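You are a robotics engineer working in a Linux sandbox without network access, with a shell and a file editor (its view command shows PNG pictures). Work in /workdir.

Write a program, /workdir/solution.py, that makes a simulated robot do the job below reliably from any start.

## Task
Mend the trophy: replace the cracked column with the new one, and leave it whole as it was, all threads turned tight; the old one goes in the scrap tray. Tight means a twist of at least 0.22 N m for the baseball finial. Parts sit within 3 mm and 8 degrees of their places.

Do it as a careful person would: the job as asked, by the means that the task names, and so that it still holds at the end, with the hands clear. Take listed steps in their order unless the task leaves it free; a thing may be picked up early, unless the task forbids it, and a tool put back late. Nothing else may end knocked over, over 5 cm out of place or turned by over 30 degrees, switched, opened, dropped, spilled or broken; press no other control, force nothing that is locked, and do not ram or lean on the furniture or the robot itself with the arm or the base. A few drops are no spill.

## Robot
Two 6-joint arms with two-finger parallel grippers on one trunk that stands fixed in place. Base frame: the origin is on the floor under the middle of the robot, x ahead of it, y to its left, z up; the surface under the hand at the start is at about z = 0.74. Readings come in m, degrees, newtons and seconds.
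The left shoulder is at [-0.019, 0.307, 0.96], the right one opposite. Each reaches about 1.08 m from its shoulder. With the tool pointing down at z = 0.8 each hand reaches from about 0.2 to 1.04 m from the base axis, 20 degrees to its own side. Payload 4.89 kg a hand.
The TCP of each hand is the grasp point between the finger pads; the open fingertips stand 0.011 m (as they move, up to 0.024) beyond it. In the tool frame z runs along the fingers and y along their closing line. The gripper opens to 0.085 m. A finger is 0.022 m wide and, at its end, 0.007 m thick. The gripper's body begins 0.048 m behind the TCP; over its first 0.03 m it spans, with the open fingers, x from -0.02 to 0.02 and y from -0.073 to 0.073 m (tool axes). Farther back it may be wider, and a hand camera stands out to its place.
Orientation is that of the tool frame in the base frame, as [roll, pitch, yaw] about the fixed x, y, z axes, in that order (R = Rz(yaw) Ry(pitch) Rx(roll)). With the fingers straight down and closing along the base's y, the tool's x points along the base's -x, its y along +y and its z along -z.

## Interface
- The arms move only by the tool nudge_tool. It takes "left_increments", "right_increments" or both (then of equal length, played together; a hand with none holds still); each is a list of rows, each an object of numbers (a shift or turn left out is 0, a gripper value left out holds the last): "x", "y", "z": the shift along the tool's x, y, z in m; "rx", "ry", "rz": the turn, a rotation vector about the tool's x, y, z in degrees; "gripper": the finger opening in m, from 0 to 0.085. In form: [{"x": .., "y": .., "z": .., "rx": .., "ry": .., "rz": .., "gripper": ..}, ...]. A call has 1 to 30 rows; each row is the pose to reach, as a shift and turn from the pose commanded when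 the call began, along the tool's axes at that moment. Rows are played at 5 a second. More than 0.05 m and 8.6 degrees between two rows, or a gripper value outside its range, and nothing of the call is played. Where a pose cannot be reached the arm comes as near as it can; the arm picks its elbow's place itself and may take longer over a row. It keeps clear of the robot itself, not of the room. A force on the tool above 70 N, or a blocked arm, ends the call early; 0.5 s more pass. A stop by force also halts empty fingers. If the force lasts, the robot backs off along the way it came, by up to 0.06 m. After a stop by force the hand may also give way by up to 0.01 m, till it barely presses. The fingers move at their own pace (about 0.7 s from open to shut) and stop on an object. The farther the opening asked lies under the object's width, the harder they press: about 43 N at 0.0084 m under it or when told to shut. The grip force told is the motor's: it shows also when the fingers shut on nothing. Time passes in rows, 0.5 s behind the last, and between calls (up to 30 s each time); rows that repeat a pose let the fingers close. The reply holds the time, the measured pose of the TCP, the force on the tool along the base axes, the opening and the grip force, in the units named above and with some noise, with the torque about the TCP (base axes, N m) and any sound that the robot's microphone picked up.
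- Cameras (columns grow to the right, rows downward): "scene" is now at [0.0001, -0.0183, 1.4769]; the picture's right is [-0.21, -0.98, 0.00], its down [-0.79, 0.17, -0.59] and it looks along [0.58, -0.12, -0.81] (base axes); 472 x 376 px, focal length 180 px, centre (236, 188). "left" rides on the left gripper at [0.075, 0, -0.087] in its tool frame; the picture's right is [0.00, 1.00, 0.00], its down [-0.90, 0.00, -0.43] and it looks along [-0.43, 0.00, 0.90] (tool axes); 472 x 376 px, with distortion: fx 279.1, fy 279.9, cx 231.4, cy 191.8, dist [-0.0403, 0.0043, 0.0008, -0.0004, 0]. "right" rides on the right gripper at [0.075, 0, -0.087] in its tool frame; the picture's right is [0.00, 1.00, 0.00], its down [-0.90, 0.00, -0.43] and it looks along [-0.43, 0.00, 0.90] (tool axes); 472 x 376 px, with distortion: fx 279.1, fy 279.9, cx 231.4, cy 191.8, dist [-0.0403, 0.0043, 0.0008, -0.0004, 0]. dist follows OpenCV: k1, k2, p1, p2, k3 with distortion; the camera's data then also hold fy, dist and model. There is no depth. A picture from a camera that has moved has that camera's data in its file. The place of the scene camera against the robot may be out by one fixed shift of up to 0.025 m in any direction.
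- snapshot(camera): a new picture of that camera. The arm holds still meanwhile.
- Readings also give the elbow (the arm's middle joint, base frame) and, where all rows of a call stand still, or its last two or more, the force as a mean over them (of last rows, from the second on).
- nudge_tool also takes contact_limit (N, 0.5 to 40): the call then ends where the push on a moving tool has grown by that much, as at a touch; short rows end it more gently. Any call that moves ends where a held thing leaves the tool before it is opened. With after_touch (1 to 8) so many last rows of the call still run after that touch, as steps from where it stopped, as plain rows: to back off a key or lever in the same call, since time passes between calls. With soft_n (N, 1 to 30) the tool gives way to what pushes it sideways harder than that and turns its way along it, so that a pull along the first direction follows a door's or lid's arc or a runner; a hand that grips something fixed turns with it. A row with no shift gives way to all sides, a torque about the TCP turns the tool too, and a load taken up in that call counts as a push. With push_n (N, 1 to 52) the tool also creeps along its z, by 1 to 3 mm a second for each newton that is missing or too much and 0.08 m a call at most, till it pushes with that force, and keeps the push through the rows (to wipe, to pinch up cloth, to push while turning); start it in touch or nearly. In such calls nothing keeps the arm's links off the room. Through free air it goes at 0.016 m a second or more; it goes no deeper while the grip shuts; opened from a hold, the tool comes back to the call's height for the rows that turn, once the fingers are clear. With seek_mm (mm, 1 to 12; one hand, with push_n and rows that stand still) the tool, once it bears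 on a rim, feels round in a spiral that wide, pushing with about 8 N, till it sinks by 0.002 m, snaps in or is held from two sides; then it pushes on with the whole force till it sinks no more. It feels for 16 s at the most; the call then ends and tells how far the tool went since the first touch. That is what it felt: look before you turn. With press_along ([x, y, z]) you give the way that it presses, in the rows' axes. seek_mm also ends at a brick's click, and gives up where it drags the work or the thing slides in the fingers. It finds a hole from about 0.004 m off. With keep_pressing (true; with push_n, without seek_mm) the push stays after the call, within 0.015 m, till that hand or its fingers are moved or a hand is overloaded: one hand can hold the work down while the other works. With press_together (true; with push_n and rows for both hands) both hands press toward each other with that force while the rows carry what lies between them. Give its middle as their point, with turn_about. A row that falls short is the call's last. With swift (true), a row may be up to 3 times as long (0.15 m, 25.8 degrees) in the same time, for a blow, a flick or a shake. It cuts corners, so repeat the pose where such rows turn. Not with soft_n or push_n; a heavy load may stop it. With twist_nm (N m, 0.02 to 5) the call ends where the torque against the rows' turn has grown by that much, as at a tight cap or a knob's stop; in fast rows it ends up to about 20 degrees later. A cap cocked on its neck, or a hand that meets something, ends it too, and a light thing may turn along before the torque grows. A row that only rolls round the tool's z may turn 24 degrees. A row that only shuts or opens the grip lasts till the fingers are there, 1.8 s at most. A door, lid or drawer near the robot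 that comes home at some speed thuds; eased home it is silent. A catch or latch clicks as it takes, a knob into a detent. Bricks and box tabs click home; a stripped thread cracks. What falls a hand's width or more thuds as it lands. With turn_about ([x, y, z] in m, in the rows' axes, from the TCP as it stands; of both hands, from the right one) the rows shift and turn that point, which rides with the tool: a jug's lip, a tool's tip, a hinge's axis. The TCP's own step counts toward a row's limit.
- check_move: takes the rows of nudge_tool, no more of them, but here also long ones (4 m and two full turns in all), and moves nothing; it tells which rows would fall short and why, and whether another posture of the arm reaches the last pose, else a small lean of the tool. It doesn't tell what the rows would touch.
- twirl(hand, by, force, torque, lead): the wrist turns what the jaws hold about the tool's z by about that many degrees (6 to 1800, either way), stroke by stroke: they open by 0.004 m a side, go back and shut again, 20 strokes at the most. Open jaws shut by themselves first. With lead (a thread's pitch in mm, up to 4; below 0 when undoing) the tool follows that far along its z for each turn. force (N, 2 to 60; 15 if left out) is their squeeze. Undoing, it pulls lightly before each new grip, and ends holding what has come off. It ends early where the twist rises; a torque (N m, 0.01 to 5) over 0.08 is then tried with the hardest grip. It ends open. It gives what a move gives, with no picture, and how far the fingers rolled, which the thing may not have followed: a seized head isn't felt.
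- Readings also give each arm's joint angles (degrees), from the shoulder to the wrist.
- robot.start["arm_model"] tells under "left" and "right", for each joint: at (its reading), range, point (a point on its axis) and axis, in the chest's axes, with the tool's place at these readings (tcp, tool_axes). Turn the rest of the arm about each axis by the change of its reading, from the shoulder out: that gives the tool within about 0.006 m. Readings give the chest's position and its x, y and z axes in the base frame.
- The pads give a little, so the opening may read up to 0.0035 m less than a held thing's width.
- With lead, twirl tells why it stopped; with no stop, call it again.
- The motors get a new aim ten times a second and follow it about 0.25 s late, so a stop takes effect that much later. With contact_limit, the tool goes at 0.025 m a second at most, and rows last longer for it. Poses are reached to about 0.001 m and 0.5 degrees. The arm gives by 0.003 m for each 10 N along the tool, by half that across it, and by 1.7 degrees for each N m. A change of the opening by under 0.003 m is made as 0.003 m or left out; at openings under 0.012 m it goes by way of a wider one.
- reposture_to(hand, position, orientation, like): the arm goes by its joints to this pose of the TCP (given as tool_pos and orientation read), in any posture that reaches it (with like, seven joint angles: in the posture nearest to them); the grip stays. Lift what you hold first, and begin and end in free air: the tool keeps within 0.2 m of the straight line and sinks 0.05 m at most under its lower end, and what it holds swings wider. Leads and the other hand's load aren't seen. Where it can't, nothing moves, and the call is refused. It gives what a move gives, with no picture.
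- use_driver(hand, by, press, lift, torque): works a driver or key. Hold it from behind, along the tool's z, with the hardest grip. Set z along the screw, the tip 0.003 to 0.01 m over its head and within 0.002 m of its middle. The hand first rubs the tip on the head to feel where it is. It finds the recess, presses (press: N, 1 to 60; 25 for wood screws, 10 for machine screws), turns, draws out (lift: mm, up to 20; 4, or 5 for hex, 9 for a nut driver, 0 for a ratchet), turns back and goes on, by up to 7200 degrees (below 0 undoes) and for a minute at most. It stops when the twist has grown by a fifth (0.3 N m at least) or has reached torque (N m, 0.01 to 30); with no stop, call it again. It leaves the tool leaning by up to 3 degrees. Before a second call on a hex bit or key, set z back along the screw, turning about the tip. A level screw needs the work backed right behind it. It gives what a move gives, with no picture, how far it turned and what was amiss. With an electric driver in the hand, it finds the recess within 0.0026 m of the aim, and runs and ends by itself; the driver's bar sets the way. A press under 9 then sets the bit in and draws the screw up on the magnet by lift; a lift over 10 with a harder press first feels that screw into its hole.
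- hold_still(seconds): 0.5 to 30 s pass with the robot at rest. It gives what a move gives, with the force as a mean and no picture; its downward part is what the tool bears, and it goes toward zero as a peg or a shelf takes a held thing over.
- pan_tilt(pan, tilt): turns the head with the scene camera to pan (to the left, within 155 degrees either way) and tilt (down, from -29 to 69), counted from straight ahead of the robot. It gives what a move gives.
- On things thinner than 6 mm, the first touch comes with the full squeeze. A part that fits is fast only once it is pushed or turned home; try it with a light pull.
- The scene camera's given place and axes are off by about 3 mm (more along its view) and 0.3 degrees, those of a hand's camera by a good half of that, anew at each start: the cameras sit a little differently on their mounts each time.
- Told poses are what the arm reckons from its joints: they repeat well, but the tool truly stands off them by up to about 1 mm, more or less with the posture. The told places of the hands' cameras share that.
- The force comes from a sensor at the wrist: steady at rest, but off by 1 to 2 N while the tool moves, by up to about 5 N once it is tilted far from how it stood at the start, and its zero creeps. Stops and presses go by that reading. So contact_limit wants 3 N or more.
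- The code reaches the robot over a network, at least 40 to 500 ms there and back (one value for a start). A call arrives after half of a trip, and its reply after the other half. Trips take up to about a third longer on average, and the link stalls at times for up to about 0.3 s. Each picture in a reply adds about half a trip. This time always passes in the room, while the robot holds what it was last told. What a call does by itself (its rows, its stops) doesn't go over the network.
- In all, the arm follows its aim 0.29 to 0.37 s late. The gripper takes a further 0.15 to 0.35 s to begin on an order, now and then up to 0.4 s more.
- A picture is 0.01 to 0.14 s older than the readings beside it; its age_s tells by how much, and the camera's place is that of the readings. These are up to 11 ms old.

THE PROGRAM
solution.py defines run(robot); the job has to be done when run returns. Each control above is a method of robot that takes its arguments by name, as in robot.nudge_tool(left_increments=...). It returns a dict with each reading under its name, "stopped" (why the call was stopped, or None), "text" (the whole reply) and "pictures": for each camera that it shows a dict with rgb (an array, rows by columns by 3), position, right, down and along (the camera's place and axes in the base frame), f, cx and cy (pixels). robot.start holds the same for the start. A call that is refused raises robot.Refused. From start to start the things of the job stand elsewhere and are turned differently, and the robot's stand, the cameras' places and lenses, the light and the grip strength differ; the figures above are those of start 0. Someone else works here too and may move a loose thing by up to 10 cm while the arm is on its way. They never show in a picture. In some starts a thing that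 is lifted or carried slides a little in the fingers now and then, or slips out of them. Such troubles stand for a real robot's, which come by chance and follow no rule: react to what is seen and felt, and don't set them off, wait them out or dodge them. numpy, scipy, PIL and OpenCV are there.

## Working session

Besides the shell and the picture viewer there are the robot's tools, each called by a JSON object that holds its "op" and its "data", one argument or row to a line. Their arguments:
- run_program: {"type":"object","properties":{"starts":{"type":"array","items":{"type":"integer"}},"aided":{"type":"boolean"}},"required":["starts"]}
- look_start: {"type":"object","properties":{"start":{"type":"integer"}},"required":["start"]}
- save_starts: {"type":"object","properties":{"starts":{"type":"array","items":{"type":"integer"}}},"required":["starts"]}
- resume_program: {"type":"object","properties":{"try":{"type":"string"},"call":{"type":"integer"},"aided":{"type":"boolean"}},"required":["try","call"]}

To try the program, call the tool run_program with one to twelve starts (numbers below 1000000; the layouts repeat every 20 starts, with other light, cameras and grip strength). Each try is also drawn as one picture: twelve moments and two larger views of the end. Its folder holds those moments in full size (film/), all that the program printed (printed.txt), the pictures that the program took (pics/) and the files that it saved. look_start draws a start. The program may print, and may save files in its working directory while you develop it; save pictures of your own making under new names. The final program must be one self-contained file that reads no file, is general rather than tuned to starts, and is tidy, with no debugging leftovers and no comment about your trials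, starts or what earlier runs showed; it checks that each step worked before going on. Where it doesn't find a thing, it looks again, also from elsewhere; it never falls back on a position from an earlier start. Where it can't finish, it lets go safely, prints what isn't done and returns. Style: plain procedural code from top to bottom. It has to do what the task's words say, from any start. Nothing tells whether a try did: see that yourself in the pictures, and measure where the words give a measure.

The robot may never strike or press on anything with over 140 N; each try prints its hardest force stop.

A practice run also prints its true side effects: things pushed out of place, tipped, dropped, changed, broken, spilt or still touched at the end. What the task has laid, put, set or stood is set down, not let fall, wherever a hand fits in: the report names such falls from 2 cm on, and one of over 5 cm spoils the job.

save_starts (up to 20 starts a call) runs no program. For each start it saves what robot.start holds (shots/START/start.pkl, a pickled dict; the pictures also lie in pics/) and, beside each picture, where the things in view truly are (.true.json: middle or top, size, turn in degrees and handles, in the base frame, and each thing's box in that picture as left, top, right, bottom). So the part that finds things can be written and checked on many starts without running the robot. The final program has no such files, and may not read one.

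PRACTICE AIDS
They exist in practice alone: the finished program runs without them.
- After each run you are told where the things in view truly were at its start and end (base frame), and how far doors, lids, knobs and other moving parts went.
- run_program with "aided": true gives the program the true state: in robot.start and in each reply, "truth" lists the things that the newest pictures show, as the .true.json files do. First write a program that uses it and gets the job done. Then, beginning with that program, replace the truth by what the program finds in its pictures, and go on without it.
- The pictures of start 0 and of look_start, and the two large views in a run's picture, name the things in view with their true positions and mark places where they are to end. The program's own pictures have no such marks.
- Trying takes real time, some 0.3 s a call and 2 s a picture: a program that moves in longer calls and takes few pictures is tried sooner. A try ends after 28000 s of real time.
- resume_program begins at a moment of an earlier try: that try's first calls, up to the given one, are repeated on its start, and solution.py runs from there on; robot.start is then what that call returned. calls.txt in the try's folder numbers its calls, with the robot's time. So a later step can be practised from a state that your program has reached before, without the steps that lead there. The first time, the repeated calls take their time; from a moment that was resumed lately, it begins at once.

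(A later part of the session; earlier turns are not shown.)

```bash
cd /workdir; cat src/30_move.py src/55_grip.py
```

```text
# ---------------------------------------------------------------- moving

def told_pose(hand="right"):
    turn = Rotation.from_euler("xyz", S.reply[hand + "_orientation"], degrees=True)
    return np.array(S.reply[hand + "_tool_pos"], float), turn.as_matrix()


def wrist_roll():
    return S.reply["right_joint angles"][6]


def row(shift=(0, 0, 0), turn=(0, 0, 0), opening=None):
    values = dict(zip(("x", "y", "z", "rx", "ry", "rz"), map(float, [*shift, *turn])))
    if opening is not None:
        values["gripper"] = float(opening)
    return values


def play(rows, **options):
    """Plays rows with the right hand, keeps track of its commanded pose and notices a part that has
    slipped out. Gives the stop, if any."""
    position, axes = S.aim
    try:
        S.reply = S.robot.nudge_tool(right_increments=rows, **options)
    except S.robot.Refused as refusal:
        raise Trouble(f"a move was refused ({refusal})")
    shift = axes @ [rows[-1][k] for k in ("x", "y", "z")]
    turn = Rotation.from_rotvec([rows[-1][k] for k in ("rx", "ry", "rz")], degrees=True)
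    told, told_axes = told_pose()
    short = "out of reach" in S.reply["text"]
    if short:
        S.aim = told, told_axes
    elif not S.reply["stopped"]:
        S.aim = position + shift, axes @ turn.as_matrix()
    elif turn.magnitude() < 1e-3 and np.linalg.norm(np.cross(told - position, unit(shift))) < 0.002:
        S.aim = position + unit(shift) * ((told - position) @ unit(shift)), axes
    else:
        S.aim = told, told_axes
    LOG_PLAY(rows, options)
    if S.held and S.reply["right_gripper_width"] < S.grip_width - 0.007:
        S.fallen, S.held = S.held.name, None
        raise Trouble(f"the {S.fallen} slipped out of the fingers")
    if short:
        raise Trouble("the arm fell short of a pose")
    return S.reply["stopped"]


def follow(poses, opening=None, **options):
    """Goes through poses, one a row."""
    for first in range(0, len(poses), 30):
        position, axes = S.aim
        rows = [row(axes.T @ (p - position), Rotation.from_matrix(axes.T @ a).as_rotvec(degrees=True), opening)
                for p, a in zip(*frame(poses[first:first + 30]))]
        if play(rows, **options):
            return S.reply["stopped"]
    return None


def shift_by(shift, step=0.02, **options):
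    """A straight move along the base's axes."""
    local = S.aim[1].T @ shift
    count = int(np.clip(np.ceil(np.linalg.norm(local) / step), 1, 30))
    return play([row(local * (i + 1) / count) for i in range(count)], **options)


def feel(shift, limit, slack=0.001, step=0.004):
    """A straight move that ends where the hand meets something. Gives the length of the way left."""
    way, goal, left = unit(shift), told_pose()[0] + shift, np.linalg.norm(shift)
    for _ in range(8):
        stopped = shift_by(left * way, step, contact_limit=limit)
        before, left = left, (goal - told_pose()[0]) @ way
        if not stopped or left < slack or left > before - 0.001:
            break
    return left


def roll_by(angle, sink=0.0, step=23.5, **options):
    count = int(np.ceil(abs(angle) / step))
    return play([row((0, 0, sink * (i + 1) / count), (0, 0, angle * (i + 1) / count)) for i in range(count)], **options)


def take_reading():
    """Lets the measured pose correct the reckoning of the commanded one, which drifts."""
    told, told_axes = told_pose()
    drift = Rotation.from_matrix(S.aim[1].T @ told_axes).as_rotvec()
    S.aim = S.aim[0] + 0.4 * (told - S.aim[0]), S.aim[1] @ Rotation.from_rotvec(0.4 * drift).as_matrix()


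def trim(position):
    """A short, exact move to a position."""
    take_reading()
    if np.linalg.norm(position - S.aim[0]) > 0.0004:
        shift_by(position - S.aim[0], 0.01)


def close_to(width):
    """Shuts the fingers on something of a known width; tells whether it is there."""
    play([row(opening=width - 0.012)] * 2)
    S.grip_width = S.reply["right_gripper_width"]
    return abs(S.grip_width - width + 0.002) < 0.005


def open_to(opening):
    S.held = None
    play([row(opening=opening)])


def leg(a, b):
    """Poses from a to b, in steps that fit a row. A load is carried slowly."""
    level, upright = (0.015, 0.03) if S.held else (0.045, 0.045)
    count = np.ceil(max(np.linalg.norm((b - a)[:3] / [level, level, upright]),
                        np.linalg.norm((b - a)[3:]) * (1 + max(abs(a[5]), abs(b[5])) / 100) / 8, 1e-6))
    return a + np.outer(np.arange(1, count + 1) / count, b - a)


def route(goal, opening):
    """The best clear way to a pose: the quickest, and with a load also low and well over the table."""
    here, goal, loaded = pose_of(*S.aim), np.array(goal, float), bool(S.held)
    rolls, swings = arm_at(np.array([here, goal]))[1], bearing(np.array([here, goal])[:, :3] - S.arm.base)
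    turn = swings[1] - swings[0] - rolls[1] + rolls[0]
    goal[3] = here[3] + turn + wrap(goal[3] - here[3] - turn)  # the way round that the wrist allows
    aside = flat(bearing(goal - here) + 90)
    outward = flat(bearing((here + goal)[:3] / 2 - S.arm.base))
    paths = [leg(here, goal)]
    for rise, share, bulge in product((0, 0.04, 0.08, 0.14, 0.2, 0.26, 0.34, 0.42), (0, 0.25, 0.5, 0.75, 1),
                                      (0 * aside, 0.11 * aside, -0.11 * aside, 0.17 * outward)):
        first, second = np.maximum([here[2], goal[2]], min(here[2], goal[2]) + rise)
        between = here + share * (goal - here) + np.r_[bulge, 0, 0, 0]
        corners = [here] + [np.r_[p[:2], z, p[3:]] for p, z in
                            ((here, first), (between, first), (between, second), (goal, second), (goal, goal[2]))]
        legs = [leg(a, b) for a, b in zip(corners, corners[1:]) if np.abs(b - a).max() > 1e-6] or paths[:1]
        if max(first, second) < 1.32:
            paths.append(np.vstack([np.vstack([poses, poses[-1:]]) for poses in legs])[:-1])
    def effort(path):
        risk = path[:, 2] - TABLE + 2 * np.maximum(0.12 - inland(path[:, :3]), 0) if loaded else 0
        return (1 + 20 * risk + 20 * near_mishap(path)).sum()
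    paths.sort(key=effort)
    ends = clearance(np.array([here, goal]), opening, loaded=loaded) - 0.002
    best, least = None, np.inf
    for path in paths:
        room, roll, _ = arm_at(path)
        gone, left = [np.linalg.norm(path[:, :3] - end[:3], axis=1) for end in (here, goal)]
        wanted = np.minimum(0.03, np.minimum(ends[0] + 0.2 * gone, ends[1] + 0.2 * left))
        lack = max((wanted - clearance(path, opening, loaded=loaded)).max(), -0.012 - room.min(), 0)
        lack += (np.abs(np.diff(roll)) > 90).any()
        if lack < least - 0.002:
            best, least = path, lack
        if least < 0.002:
            break
    LOG("route", len(best), least)
    if least > 0.03:
        S.blocked.append(goal)
        raise Trouble("the arm has no clear way")
    return best


def travel(goal, opening=None):
    """Goes to a pose through free air."""
    if follow(route(goal, max(opening or 0, S.reply["right_gripper_width"])), opening):
        raise Trouble(f"the arm was stopped on its way ({S.reply['stopped']})")
    take_reading()


def shifted(poses, shift):
    return np.concatenate([poses[..., :3] + shift, poses[..., 3:]], -1)


def upright_pose(position, roll):
    """The pose with the fingers straight down and the wrist at a given roll."""
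    return np.r_[position, arm_at(np.r_[position, 0, 0, 0])[1] - roll, 0, 0]


def choose(poses, ways, opening, ignore=(), cost=0.0):
    """Which of some poses is the best to reach, each coming from a step along its way, and at what cost."""
    paths = np.array([shifted(poses, share * ways) for share in np.linspace(0, 1, 4)])
    room, roll, _ = arm_at(paths)
    room, roll = room.min(0), roll[0]
    gap = clearance(paths, opening, ("table", *ignore)).min(0)
    cost = (cost + 3000 * np.maximum(0.04 - gap, 0) + 30000 * np.maximum(0.01 - gap, 0)
            + 1000 * np.maximum(0.03 - room, 0) + 1e5 * np.maximum(-room, 0) + 0.1 * np.abs(roll)
            + 0.1 * np.abs(roll - wrist_roll()) + 400 * near_mishap(paths).max(0)
            + UNFIT * ((gap < 0.0005) | (room < -0.01) | (np.abs(roll) > 168)))
    return cost.argmin(), cost.min()


# ---------------------------------------------------------------- choosing grips and places

def grid_of(*values):
    return np.array(list(product(*values)), float).T


def poses_at(point, heading, lean=0.0, bank=0.0):
    return np.stack(np.broadcast_arrays(*point, heading, lean, bank), -1).astype(float)


def usual_grips(thing):
    """Poses in which the hand holds an upright part by its rim, and what speaks against each."""
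    shape = thing.shape
    headings = bearing(thing.axes[:, 0]) + np.arange(0.0, 360.0, 180 if thing.name == URN else 10)
    a, tip = np.radians(shape.lean), finger_reach(shape.width - 0.003)
    below = tip * np.cos(a) + 0.011 * np.sin(a)
    ahead = tip * np.sin(a) - 0.011 * np.cos(a) + 0.0055 if shape.lean else 0.0
    poses = shifted(poses_at(thing.foot, headings, shape.lean), (shape.hold + below) * UP - ahead * flat(headings))
    return poses, np.zeros(len(poses))


def other_grips(thing, lengthwise):
    """The same for a part that lies in any way: grips across its axis, by which it can be stood up,
    or along its axis, by which it can only be moved."""
    shape = thing.shape
    around, lean, depth, aside = grid_of(range(0, 360, 12), [0] if lengthwise else range(-180, 180, 10),
                                         (0.005, 0.011, 0.018), (-0.005, 0, 0.005))
    axes = thing.axes @ frame(poses_at(np.zeros(3), around, lean, 90.0 * lengthwise))[1]
    width, height = (shape.height, shape.height / 2) if lengthwise else (shape.width, shape.waist)
    position = (thing.foot + height * thing.axes[:, 2] + aside[:, None] * axes[..., 0]
                - (finger_reach(width - 0.003) - depth)[:, None] * axes[..., 2])
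    keep = axes[:, 2, 2] < -0.3
    poses, lean, depth, aside = pose_of(position[keep], axes[keep]), lean[keep], depth[keep], aside[keep]
    lean = wrap(lean, 180 if shape.two_faced else 360)
    stood = np.clip(lean, *LEANS)
    sine, cosine = np.sin(np.radians(stood)), np.cos(np.radians(stood))
    corner = height - depth * cosine - 0.011 * np.abs(sine) - aside * sine
    cost = (400 + 1500 * lengthwise + 10 * np.abs(lean - stood) + 6000 * np.maximum(0.001 - corner, 0)
            + 4000 * (0.018 - depth + np.abs(aside)) + np.abs(poses[:, 5]) + 0.01 * poses[:, 4] ** 2)
    return poses, cost


def fits_round(poses, thing, width, opening):
    """Which grips keep the hand above the table, and the fingers off the urn's handles."""
    position, axes = frame(poses)
    spheres = np.vstack([hand_spheres(width), hand_spheres(opening)])
    fine = (position[:, 2:] + axes[:, 2] @ spheres[:, :3].T - spheres[:, 3]).min(1) > TABLE - 0.0005
    if thing.name == URN:
        x, y, z = np.einsum("pki,pij->jpk", thing.foot + HANDLES @ thing.axes.T - position[:, None], axes)
        fine &= ~((np.abs(x) < 0.0155) & (np.abs(y) > width / 2 - 0.006) & (z < finger_reach(width) + 0.004)).any(1)
    return fine


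def plan_grip(thing):
    """The best grip on a loose part: its pose, the part's width in it, the opening to come with,
    and whether it is the usual one. None if the fingers cannot get at the part."""
    shape, plans = thing.shape, []
    kinds = [(usual_grips(thing), shape.width, True)] * bool(tilt(thing) < 4)
    kinds += [(other_grips(thing, False), shape.width, False), (other_grips(thing, True), shape.height, False)]
    for (poses, cost), width, usual in kinds:
        for spare, extra in ((0.026, 0), (0.01, 60)):
            opening = min(width + spare, 0.085)
            fine = np.flatnonzero(fits_round(poses, thing, width, opening))
            fine = fine[np.argsort(cost[fine])[:400]]
            if len(fine):
                best, total = choose(poses[fine], -APPROACH * frame(poses[fine])[1][..., 2], opening, [thing.name], cost[fine])
                plans.append((total + extra, poses[fine[best]], width, opening, usual))
        if plans and min(plan[0] for plan in plans) < 400:
            break
    cost, *plan = min(plans, key=lambda plan: plan[0], default=[UNFIT])
    LOG("plan_grip", thing.name, cost, *plan)
    return plan if cost < UNFIT else None


def carry_poses(point, headings):
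    """Poses that have the held part as upright as the hand can hold it, with its underside at a point."""
    x, y, z = S.held.axes[:, 2]
    lean, bank = np.clip(np.degrees(np.arctan2(-x, -z)), *LEANS), np.degrees(np.arcsin(np.clip(y, -1, 1)))
    lean, bank = (lean, bank) if abs(bank) < 45 else (0.0, 0.0)
    thing = in_hand(*frame([0, 0, 0, 0, lean, bank]))
    ahead, left, _ = middle(thing)
    return shifted(poses_at(point, headings, lean, bank),
                   -ahead * flat(headings) - left * flat(headings + 90) - underside(thing) * UP)


def wide():
    return min(S.grip_width + 0.028, 0.085)


def placing(spot):
    """The best heading for setting the held part down at a spot, and its cost."""
    headings = np.arange(0.0, 360.0, 10.0)
    poses = carry_poses(spot, headings)
    best, cost = choose(poses, -APPROACH * frame(poses)[1][..., 2], wide())
    return headings[best], cost


def parking_place():
    """A free spot for the held part: near the trophy, easy to reach and well away from the table's edge."""
    spots = table_grid(0.02).reshape(-1, 3)
    gap = np.minimum(distance(spots + 0.01 * UP, ["table"]), inland(spots))
    reach = np.linalg.norm((spots - S.arm.base)[:, :2], axis=1)
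    cost = (np.linalg.norm(spots[:, :2] - S.trophy[:2], axis=1) + 5 * np.maximum(0.11 - gap, 0) + 10 * (gap < 0.06)
            + 2 * np.maximum(np.abs(reach - 0.56) - 0.1, 0) + 2 * np.maximum(0.16 - inland(spots), 0))
    for pose in S.blocked:
        cost += 0.3 * (np.linalg.norm(spots - pose[:3], axis=1) < 0.1)
    def effort(i):
        heading, setting = placing(spots[i])
        poses = usual_grips(body(S.held.name, spots[i], turned(heading)))[0]
        return 500 * cost[i] + setting + choose(poses, -APPROACH * frame(poses)[1][..., 2], wide())[1]
    best = min(np.argsort(cost)[:90:2], key=effort)
    if gap[best] < 0.06 or placing(spots[best])[1] >= UNFIT:
        raise Trouble(f"there is no free place on the table for the {S.held.name}")
    return spots[best]


def viewpoint(spot, distances, anew=False):
    """A pose from which the hand's camera has a clear sight of a spot; anew, from another side than now."""
    heading, lean, far = grid_of(range(0, 360, 20), (-20, 0, 20), distances)
    poses = poses_at(spot, heading, lean)
    axes = frame(poses)[1]
    poses = shifted(poses, -far[:, None] * axes[..., 2])
    sight = spot + np.linspace(0.05, 1, 16)[:, None, None] * (poses[:, :3] + axes @ S.camera[0] - spot)
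    cost = 600 * far + 0.7 * np.abs(lean - (20 if min(distances) < 0.2 else 0))
    cost += 2000 * np.maximum(0.025 - distance(sight, ["table"]), 0).sum(0)
    cost += 3 * anew * np.maximum(100 - np.abs(wrap(heading - pose_of(*S.aim)[3])), 0)
    best, cost = choose(poses, np.zeros(3), 0.085, cost=cost)
    return poses[best] if cost < UNFIT else None
```

```bash
cd /workdir; cat src/60_job.py; cat src/90_dev.py
```

```text
# ---------------------------------------------------------------- looking around

def look_at(spot, distances=(0.34,), anew=False):
    """A picture of a spot by the empty hand's camera, or from where the hand is if it cannot get there."""
    pose = viewpoint(np.array(spot, float), distances, anew)
    if pose is not None:
        travel(pose, 0.085)
    return look()


def overviews(spot):
    """Pictures of a spot from two sides, and then of the whole table, going outward from there."""
    places = [S.table[:2] + place for place in product((-0.17, 0.08), (-0.42, -0.14, 0.14, 0.42))]
    places.sort(key=lambda place: np.linalg.norm(place - spot[:2]))
    for number, (x, y) in enumerate([spot[:2]] * 2 + places):
        yield look_at([x, y, TABLE], (0.36, 0.42), anew=number == 1)


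def survey():
    """Parks the left arm, and finds the table and what stands on it with the head's camera."""
    position, axes = told_pose("left")
    shift = axes.T @ (np.array([0.40, 0.50, 1.20]) - position)
    count = int(np.ceil(np.linalg.norm(shift) / 0.045))
    S.reply = S.robot.nudge_tool(left_increments=[row(shift * (i + 1) / count) for i in range(count)])
    finders = {"table": find_table, "leaflet": find_leaflet, "tray": find_tray, "trophy": find_trophy}
    view = make_view(S.robot.start, "scene")
    for y, pan in ((-0.55, -12), (-0.6, 5), (0.1, -25), (-0.55, -12), (None, None)):
        for name in list(finders):
            setattr(S, name, finders[name](view))
            if getattr(S, name) is not None:
                del finders[name]
        LOG("survey", S.table, S.leaflet, S.tray, S.trophy)
        if y is None or not finders:
            break
        travel(upright_pose([0.42, y, 1.22], 0))
        S.reply = S.robot.pan_tilt(pan=pan, tilt=52)
        view = look("scene")
    for name in set(finders) - {"leaflet"}:
        raise Trouble(f"the {name} was not found")
    make_view(S.robot.start, "right")
    rough = S.trophy.copy()
    locate_trophy()
    offset = np.append((S.trophy - rough)[:2], 0)  # by this much the head's camera is out
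    for place in (S.table, S.leaflet, S.tray):
        if place is not None and np.linalg.norm(offset) < 0.04:
            place += offset


def locate_trophy():
    """Measures the trophy's place from above, and with it how the hand's camera is mounted. Gives a picture."""
    loose = list(S.loose.values())
    for view in overviews(S.trophy):
        results = []
        for radius in (0.04, 0.13):
            bodies = trophy_bodies()
            for share in (1, 0.25, 0.08):
                bodies, score = slide([view], bodies, loose, share * radius)
            results.append((score, bodies))
        score, bodies = max(results, key=lambda result: result[0])
        LOG("locate", score)
        if score < 0.7:
            continue
        note_trophy(bodies)
        views, mounting = [view], S.mounting
        for height, roll in ((0.29, -110), (0.29, 25), (0.28, 160)):
            travel(upright_pose(seat("rod") + height * UP, roll), 0.085)
            views.append(look())
        for _ in range(3):
            turn_base(views, np.arange(-90, 90, 3.0))
            bodies, share = fit(views, trophy_bodies(), loose, [0.005, 0.005, 0, 0, 0, 0.05],
                                camera_play=[0.002] * 3 + [0.0007] * 3)
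            note_trophy(bodies)
            LOG("calibrate", S.trophy, share, S.mounting * 1000)
            if share > 0.68:
                break
        if share > 0.55:
            return views[-1]
        S.mounting = mounting
    raise Trouble("the trophy was not found")


def locate_tray():
    for view in overviews(S.tray):
        place = find_tray(view)
        if place is not None:
            S.tray = place
            LOG("tray", place)
            return
    raise Trouble("the scrap tray was not found")


def inspect(name, spot):
    """Looks at a spot from two sides. Tells whether the part lies there, and notes how."""
    views, spots = [], []
    for anew in (False, True):
        views.append(look_at(spot, (0.11, 0.16, 0.22, 0.3), anew))
        nearby = [patch for patch in patches(views[-1], name, spot) if np.linalg.norm(patch - spot) < 0.07]
        spot = nearby[0] if nearby else spot
        spots.append(spot)
    thing = identify(views, name, spots)
    if thing is not None:
        S.loose[name] = thing
    return thing is not None


def search(name):
    """Finds a part whose place is not known, beginning where it went missing."""
    tried = []
    on_base = [seat("cup") + side * 0.045 * flat(S.trophy[2]) + 0.045 * UP for side in (-1, 1)]
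    for number, view in enumerate(overviews(S.spot)):
        for patch in patches(view, name, S.spot)[:3] + on_base * (number == 1 and S.mishaps > 0):
            if all(np.linalg.norm(patch - other) > 0.025 for other in tried):
                tried.append(patch)
                if inspect(name, patch):
                    return
    raise Trouble(f"the {name} was not found")


# ---------------------------------------------------------------- handling the parts

def over_rod():
    return seat("rod") + (ROD_TOP + 0.016) * UP


def check_trophy():
    view = look()
    if not see_trophy(view):
        raise Trouble("the trophy is not as it was expected")
    return view


def grasp(thing, width):
    if not close_to(width):
        raise Trouble(f"the fingers missed the {thing.name}")
    note_grip(thing, *told_pose())


def set_down(spot):
    """Sets the held part down on the table or in the tray, as upright as the grip allows."""
    heading, name = placing(spot)[0], S.held.name
    travel(carry_poses(spot + 0.04 * UP, heading))
    view = look()
    see_held(view)
    if spot[2] > TABLE:
        around = spot + circle(0.04, 0, 24)
        around = around[shown(view, around, [in_hand(*view.tool)])]
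        if (sample(view.maps["red"], project(view, around)) < 0.3).sum() > len(around) / 4:
            raise Trouble("the scrap tray is not below the hand")
    follow(leg(pose_of(*S.aim), nearest_turn(carry_poses(spot + 0.02 * UP, heading))))
    if feel(-0.026 * UP, 4, slack=0.009) > 0.02:
        raise Trouble(f"something is in the way of the {name}")
    thing = in_hand(*told_pose())
    open_to(wide())
    shift_by(-APPROACH * S.aim[1][:, 2])
    thing = see_part(look(), body(name, [*middle(thing)[:2], spot[2]], turned(bearing(thing.axes[:, 0]))))
    if thing is None:
        raise Trouble(f"the {name} does not stand where it was set down")
    S.loose[name] = thing


def nearest_turn(pose):
    heading = pose_of(*S.aim)[3]
    return np.r_[pose[:3], heading + wrap(pose[3] - heading), pose[4:]]


def check_loose(name):
    """Looks for a loose part where it was. Gives how far it is from there."""
    before = S.loose.pop(name)
    thing = see_part(look(), before)
    if thing is None:
        raise Trouble(f"the {name} is not where it was")
    S.loose[name] = thing
    twist = Rotation.from_matrix(before.axes.T @ thing.axes).magnitude()
    return middle(thing) - middle(before), np.degrees(twist)


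def take_up(name):
    """Lifts a loose part. Tells whether it is held in the usual grip."""
    for _ in range(4):
        plan = plan_grip(S.loose[name])
        if plan is None:
            gaps = {other: body_distance(middle(S.loose[name]), S.loose[other]) for other in S.loose if other != name}
            S.obstacle = min((other for other in gaps if gaps[other] < 0.1), key=gaps.get, default=None)
            raise Trouble(f"the fingers cannot get at the {name}")
        pose, width, opening, usual = plan
        way = APPROACH * frame(pose)[1][:, 2]
        travel(shifted(pose, -way), opening)
        moved, twist = check_loose(name)
        if np.linalg.norm(moved) < 0.008 and twist < 5:
            break
    else:
        raise Trouble(f"the {name} does not lie still")
    pose = shifted(pose, moved)
    trim(pose[:3] - way)
    shift_by(0.4 * way)
    left = feel(pose[:3] - told_pose()[0], 6)
    if np.linalg.norm(check_loose(name)[0]) > 0.005 or left > 0.004:
        raise Trouble(f"the fingers do not go round the {name}")
    trim(pose[:3])
    grasp(S.loose.pop(name), width)
    shift_by(0.04 * UP, 0.01)
    see_held(look())
    return usual


def fetch(name):
    """Takes up a loose part, upright and in the usual grip. One that lies otherwise is first stood up."""
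    for _ in range(5):
        if take_up(name):
            return
        set_down(parking_place())
    raise Trouble(f"the {name} does not get upright")


def take_off(name):
    """Lifts the uppermost part off the rod."""
    rise = over_rod() - seat(name)
    thing = body(name, seat(name), turned(S.trophy[2]))
    opening = min(thing.shape.width + 0.026, 0.085)
    if name == URN:
        travel(upright_pose(over_rod() + 0.04 * UP, wrist_roll()), opening)
        thing = with_handles([check_trophy()], thing, [])
    poses, _ = usual_grips(thing)
    best, cost = choose(poses, rise, opening, ["trophy"])
    if cost >= UNFIT:
        raise Trouble(f"the hand cannot get at the {name}")
    offset = poses[best, :3] - seat(name)
    travel(shifted(poses[best], rise), opening)
    check_trophy()
    trim(over_rod() + offset)
    shift_by(0.03 * UP - rise)
    check_trophy()
    trim(seat(name) + offset + 0.03 * UP)
    if feel(-0.03 * UP, 6) > 0.004:
        raise Trouble(f"something is in the fingers' way beside the {name}")
    trim(seat(name) + offset)
    grasp(body(name, seat(name), thing.axes), thing.shape.width)
    S.stack.pop()
    if feel(rise, 12) > 0.005:
        raise Trouble(f"the {name} does not come up the rod")
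    view = look()
    see_trophy(view)
    see_held(view)


def bring_over_rod(heading):
    """Brings the held part upright over the rod's tip, by sight of both. heading is a function,
    since the part may turn out to lie otherwise in the hand."""
    name = S.held.name
    travel(carry_poses(over_rod() + 0.02 * UP + 0.03 * flat(heading() + 90) - 0.03 * flat(heading()), heading()))
    if not see_held(check_trophy()):
        raise Trouble(f"the {name} cannot be made out in the fingers")
    for _ in range(3):
        pose = carry_poses(over_rod(), heading())
        if tilt(in_hand(*frame(pose))) > 1.5:
            raise Trouble(f"the {name} lies too crooked in the fingers")
        travel(pose)
        before = S.held
        see_held(look())
        if alike(S.held, before, 0.002, 2.0):
            return
    raise Trouble(f"the {name} does not stay put in the fingers")


def lower_onto_rod(depth):
    """Lowers the held part gently until the rod is some depth inside it. Where it lands on the rod's tip
    instead, tries all around that place."""
    foot, heading = S.held.foot, pose_of(*S.aim)[3]
    for miss in np.vstack([np.zeros(3), circle(0.0015, 0, 6), circle(0.003, 0, 8)]):
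        S.held.foot = foot + miss @ S.aim[1]
        above = carry_poses(seat("rod") + (ROD_TOP + 0.004) * UP, heading)[:3]
        trim(above)
        feel(-(depth + 0.009) * UP, 3, step=0.001)
        LOG("probe", miss * 1000, (in_hand(*told_pose()).foot - seat("rod") - ROD_TOP * UP) * 1000)
        if rod_inside() > depth:
            return
        shift_by((above[2] - told_pose()[0][2]) * UP)
    raise Trouble(f"the {S.held.name} does not go onto the rod")


def rod_inside():
    """How far the held part's underside is below the rod's tip."""
    return TABLE + ROD_TOP - in_hand(*told_pose()).foot[2]


def urn_heading():
    """The heading that has the held urn's handles along the base."""
    return S.trophy[2] - bearing(in_hand(*frame(carry_poses(over_rod(), 0.0))).axes[:, 0])


def put_on(name):
    """Slides the held part down the rod to its place."""
    turns = np.arange(0.0, 360.0, 180 if name == URN else 10)
    start = urn_heading if name == URN else float
    best, cost = choose(carry_poses(seat(name), start() + turns), over_rod() - seat(name), wide(), ["trophy"],
                        turns * (name == URN))
    if cost >= UNFIT:
        raise Trouble(f"the hand cannot bring the {name} to its place")
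    bring_over_rod(lambda: start() + turns[best])
    lower_onto_rod(0.008)
    length = ROD_TOP - SHAPES[name].seat
    feel((rod_inside() - length + 0.006) * UP, 10)
    if feel((rod_inside() - length - 0.005) * UP, 5, slack=0.0075, step=0.002) > 0.011:
        raise Trouble(f"the {name} does not go down the rod")
    open_to(wide())
    S.stack.append(name)
    shift_by(over_rod() - seat(name) + 0.01 * UP)


# ---------------------------------------------------------------- the finial's thread

def grip_finial(roll, low=False):
    """Takes the finial on the rod by its ball. Low, the fingertips also bear on the urn."""
    position = usual_grips(body(FINIAL, seat(FINIAL)))[0][0, :3]
    if told_pose()[0][2] < position[2] - 0.005:
        trim(position)
    if abs(roll - wrist_roll()) > 2:
        roll_by(roll - wrist_roll())
    if low:
        open_to(0.042)
        trim(position - 0.009 * UP)
        shift_by(-0.012 * UP, 0.002, contact_limit=8)
    else:
        trim(position)
    if not close_to(SHAPES[FINIAL].width):
        raise Trouble("the fingers missed the finial")


def let_go_finial():
    play([row((0, 0, -0.0003 * S.reply["right_force"][2]))])
    open_to(0.048)
    S.aim = told_pose()


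def lower_over_finial(roll):
    travel(upright_pose(seat("rod") + 0.29 * UP, roll), 0.06)
    check_trophy()
    position = usual_grips(body(FINIAL, seat(FINIAL)))[0][0, :3]
    trim(np.r_[position[:2], told_pose()[0][2]])
    if feel(position - told_pose()[0], 6) > 0.004:
        raise Trouble("something is in the fingers' way beside the finial")


def twists(angle, count, **options):
    """Turns in small steps, and gives the torque after each."""
    torques = []
    while len(torques) < count and abs(wrist_roll() + angle) < 168:
        roll_by(angle, **options)
        torques.append(abs(S.reply["right_wrist_torque"][2]))
    return torques


def loosen():
    """Breaks the tight finial loose, pressing the trophy to the table. The low grip is for a stubborn one."""
    for low in (False, True) * 4 + (False,):
        grip_finial(160, low)
        play([row((0, 0, 0.003 if low else 0.004))] * 2)
        torques = twists(-8, 5)
        LOG("loosen", low, torques)
        let_go_finial()
        if not low and np.mean(torques[-3:]) < 0.16:
            S.tight = False
            return
    raise Trouble("the finial does not come loose")


def unscrew():
    """Undoes the finial and lifts it off."""
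    lower_over_finial(160)
    if S.tight:
        loosen()
    play([row()] * 3)
    weightless = S.reply["right_mean force"][2]
    for _ in range(12):
        grip_finial(165)
        roll_by(-330, -PITCH * 330 / 360)
        S.unscrewed = min(S.unscrewed + PITCH * 330 / 360, THREAD)
        for pulls in (1, 2, 3):
            play([row((0, 0, -0.0015))] * 3)
            if S.reply["right_mean force"][2] < weightless - 2.0:
                break
        else:
            note_grip(body(FINIAL, seat(FINIAL) + 0.0045 * UP), *told_pose())
            S.stack.pop()
            if feel(0.025 * UP, 6) > 0.005:
                raise Trouble("the finial does not come off the rod")
            see_trophy(look())
            return
        play([row((0, 0, 0.0015 * pulls))])
        open_to(0.048)
    raise Trouble("the finial does not come off its thread")


def start_thread():
    """Sets the held finial on the rod and gives it a first turn about its own axis."""
    bring_over_rod(lambda: upright_pose(over_rod(), -160)[3])
    lower_onto_rod(0.0023)
    foot = seat("rod") + (ROD_TOP - rod_inside()) * UP
    follow(carry_poses(foot, pose_of(*S.aim)[3] - np.arange(0, 321, 8.0)), push_n=5, twist_nm=0.25)
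    LOG("finial turned", rod_inside())
    if rod_inside() < 0.003:
        raise Trouble("the finial does not take the thread")
    S.unscrewed = THREAD - PITCH
    let_go_finial()
    S.stack.append(FINIAL)
    shift_by(0.045 * UP)


def screw_home():
    """Screws the finial home, pressing the trophy to the table, until the torque is well over what is asked."""
    lower_over_finial(-165)
    for _ in range(14):
        grip_finial(-165)
        push, step, limit = (15, 12, 0.15) if S.unscrewed < 0.003 else (5, 23.5, 0.2)
        play([row()] * 2, push_n=push)
        stopped = roll_by(330, step=step, twist_nm=limit, push_n=push)
        S.unscrewed = max(S.unscrewed - PITCH * (wrist_roll() + 165) / 360, 0.0)
        torques = twists(8, 5, push_n=15) if stopped else []
        LOG("torques", torques)
        let_go_finial()
        if len(torques) >= 4 and sorted(torques)[-2] > 0.3:
            S.tight = True
            open_to(0.085)
            shift_by(0.05 * UP)
            return
    raise Trouble("the finial does not get tight")


# ---------------------------------------------------------------- the job

def scrapped():
    thing = S.loose.get(OLD)
    return bool(thing) and max(box_gaps(middle(thing), S.tray, TRAY)[:2]) < -0.015 and underside(thing) < TABLE + 0.012


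def lost_parts():
    return [name for name in [OLD] + WHOLE if name not in S.stack and name not in S.loose]


def clear_away(name):
    """Takes the uppermost part off the trophy and stands it on the table."""
    unscrew() if name == FINIAL else take_off(name)
    set_down(parking_place())


def move_aside(name):
    """Moves a loose part that lies in the way of another."""
    S.obstacle = None
    take_up(name)
    set_down(parking_place())


def scrap(name):
    """Stands the cracked column in the tray."""
    S.fallen = None
    locate_tray()
    take_off(name) if name in S.stack else fetch(name)
    set_down(np.array([*S.tray[:2], TABLE + TRAY_FLOOR]))


def check_seated(name, slack):
    """Makes sure that a part sits in its place, and that the urn's handles lie along the base."""
    view = check_trophy()
    if not on_rod(view, name):
        raise Trouble(f"the {name} is not seen in its place")
    if URN in S.stack:
        urn = body(URN, seat(URN), turned(S.trophy[2]))
        if abs(wrap(bearing(with_handles([view], urn, others_than(view, [urn])).axes[:, 0]) - S.trophy[2])) > slack:
            S.unwanted = URN
            raise Trouble("the urn's handles do not lie along the base")


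def mount(name):
    """Puts the next part on the trophy."""
    S.unwanted = S.fallen = None
    fetch(name)
    if name == FINIAL:
        start_thread()
    else:
        put_on(name)
        check_seated(name, 4.5)


def tighten(name):
    """Turns the finial tight, and makes sure that it has come down onto the urn."""
    screw_home()
    check_seated(name, 6.5)
    if S.unscrewed > 0.0025:
        S.unwanted = name
        raise Trouble("the finial got tight before it was home")


def back_off():
    """Gets the hand clear, and sets down what it holds."""
    position, axes = told_pose()
    S.aim = position, axes
    if not S.held and S.reply["right_gripper_width"] < 0.06:
        open_to(min(S.reply["right_gripper_width"] + 0.026, 0.085))
    if S.trophy is not None:
        lowest = in_hand(position, axes).foot if S.held else position - 0.04 * UP
        at_rod = np.linalg.norm(lowest[:2] - S.trophy[:2]) < 0.04
        rise = (over_rod()[2] if at_rod else TABLE + (0.04 if S.held else 0.1)) - lowest[2]
        if rise > 0.002 and feel(rise * UP, 8) > 0.01 and S.held and at_rod:
            S.stack.append(S.held.name)
            open_to(wide())
            feel(rise * UP, 8)
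    if S.held:
        set_down(parking_place())


def regroup(name):
    """After a mishap with a part: gets clear, and finds out anew how the trophy stands."""
    back_off()
    view = look_at(seat("rod") + 0.1 * UP, (0.2, 0.24))
    S.stack += [lost for lost in lost_parts() if on_rod(view, lost)][:1]
    if not see_trophy(view):
        view = locate_trophy()
    if S.stack[-1:] == [name] and not on_rod(view, name):
        S.stack.pop()
    if S.fallen in S.stack and S.unwanted is None:  # it has slid down the rod, and is put on anew
        S.unwanted = S.fallen
    S.in_doubt = None


def next_step():
    """The step that comes next as things stand, and the part that it is about."""
    if S.in_doubt:
        return regroup, S.in_doubt
    if lost_parts():
        return search, lost_parts()[0]
    if S.obstacle:
        return move_aside, S.obstacle
    if S.unwanted in S.stack and S.stack[-1] != OLD:
        return clear_away, S.stack[-1]
    if not scrapped() or S.fallen == OLD:
        return scrap, OLD
    if S.stack != WHOLE:
        return mount, WHOLE[len(S.stack)]
    if not S.tight:
        return tighten, FINIAL
    return None, None


def mend():
    """Does step after step until the job is done or one of them has failed too often."""
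    failures = Counter()
    S.spot = S.trophy
    while True:
        step, name = next_step()
        if step is None:
            return
        LOG("STEP", step.__name__, name)
        try:
            step(name)
        except Trouble as trouble:
            print(f"Mishap: {trouble}.")
            LOG("TROUBLE", trouble)
            failures[step, name] += 1
            if failures[step, name] > (2 if step is search else 7):
                raise
            if step not in (regroup, search):
                S.spot = told_pose()[0]
            S.blocked = S.blocked[-5:] + [pose_of(*told_pose())]
            S.in_doubt, S.mishaps = name, S.mishaps + 1


def run(robot):
    S.robot, S.reply = robot, robot.start
    S.arm, S.aim = measure_arm(robot.start), told_pose()
    position, axes = camera_of(robot.start["pictures"]["right"])
    S.camera = S.aim[1].T @ (position - S.aim[0]), S.aim[1].T @ axes
    S.mounting, S.table_tone, S.blocked, S.mishaps = np.zeros(6), {}, [], 0
    S.table = S.leaflet = S.tray = S.trophy = S.held = S.fallen = S.in_doubt = S.obstacle = None
    S.stack, S.loose, S.unwanted = [OLD] + WHOLE[1:], {}, OLD
    S.tight, S.unscrewed = True, 0.0

    try:
        survey()
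        mend()
        print("The trophy is mended, and the cracked column is in the scrap tray.")
    except Trouble as trouble:
        undone = ["scrapping the cracked column"] * (not scrapped())
        undone += [f"mounting the {name}" for name in WHOLE if name not in S.stack or OLD in S.stack]
        print(f"Stopped: {trouble}. Not done: {', '.join(undone + ['the last tightening and check'])}.")
    for _ in range(3):
        try:
            back_off()
            shift_by(max(TABLE + 0.38 - told_pose()[0][2], 0.001) * UP)
            return
        except Trouble as trouble:
            print(f"The hand did not get clear: {trouble}.")


import pickle as _pickle, time as _time, inspect as _inspect, copy as _copy
_D = SimpleNamespace(n=0, seen={}, t0=_time.time(), calls=0)
def LOG(*a):
    with open("log.txt", "a") as f:
        print(*[np.round(x, 4 if np.abs(x).max(initial=0) < 3 else 1).tolist() if isinstance(x, (np.ndarray, float, np.floating)) else x for x in a], file=f)
def _truth(reply):
    out = []
    for t in reply.get("truth", []):
        if "centre" not in t: continue
        now = (*t["centre"], t["yaw"], t["tilt"])
        if _D.seen.get(t["name"]) != now:
            out.append("%s %s y%s t%s" % (t["name"].split()[-1] if "column" not in t["name"] else t["name"], t["centre"], t["yaw"], t["tilt"]))
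        _D.seen[t["name"]] = now
    if out: LOG("      =", "; ".join(out))
def _where():
    names = [f.function for f in _inspect.stack(0)[2:]]
    return ".".join([n for n in names if n not in ("look", "play", "follow", "run", "persist", "<module>", "overviews")][:2][::-1])
def LOG_PLAY(rows, options):
    r = S.reply; _D.calls += 1
    last = {k: round(v, 4) for k, v in rows[-1].items() if abs(v) > 1e-4}
    LOG("  play", r["clock"], _where(), len(rows), last, options or "", "|", np.round(pose_of(*told_pose())[:3], 4).tolist(), np.round(pose_of(*told_pose())[3:], 1).tolist(), "F", r.get("right_mean force") or r["right_force"],
        "T", r["right_wrist_torque"], "w", r["right_gripper_width"], "j7", r["right_joint angles"][6], "err", (1000 * (told_pose()[0] - S.aim[0])).round(1), "STOP " + r["stopped"] if r["stopped"] else "")
    for l in r["text"].split("\n"):
        if l.strip() and not l.startswith(("chest", "head", "left_", "right_", "clock", "right joints allow", "left joints allow")): LOG("      |", l[:300])
    _truth(r)
def LOG_LOOK(camera, reply):
    _D.n += 1
    name = "%03d_%s_%s_%s" % (_D.n, _where(), camera, (S.held.name if S.held else "none").replace(" ", "-"))
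    state = {k: v for k, v in vars(S).items() if k not in ("robot", "reply", "top")}
    state["reply"] = {k: v for k, v in S.reply.items() if k not in ("pictures", "arm_model", "truth")}
    if _D.n < 4 or camera == "scene": state["top"] = getattr(S, "top", None)
    _pickle.dump((reply["pictures"][camera], reply.get("truth"), state), open(name + ".pkl", "wb"))
    LOG("LOOK", name, "real", round(_time.time() - _D.t0), "cpu", round(_time.process_time()))
    _truth(reply)
```

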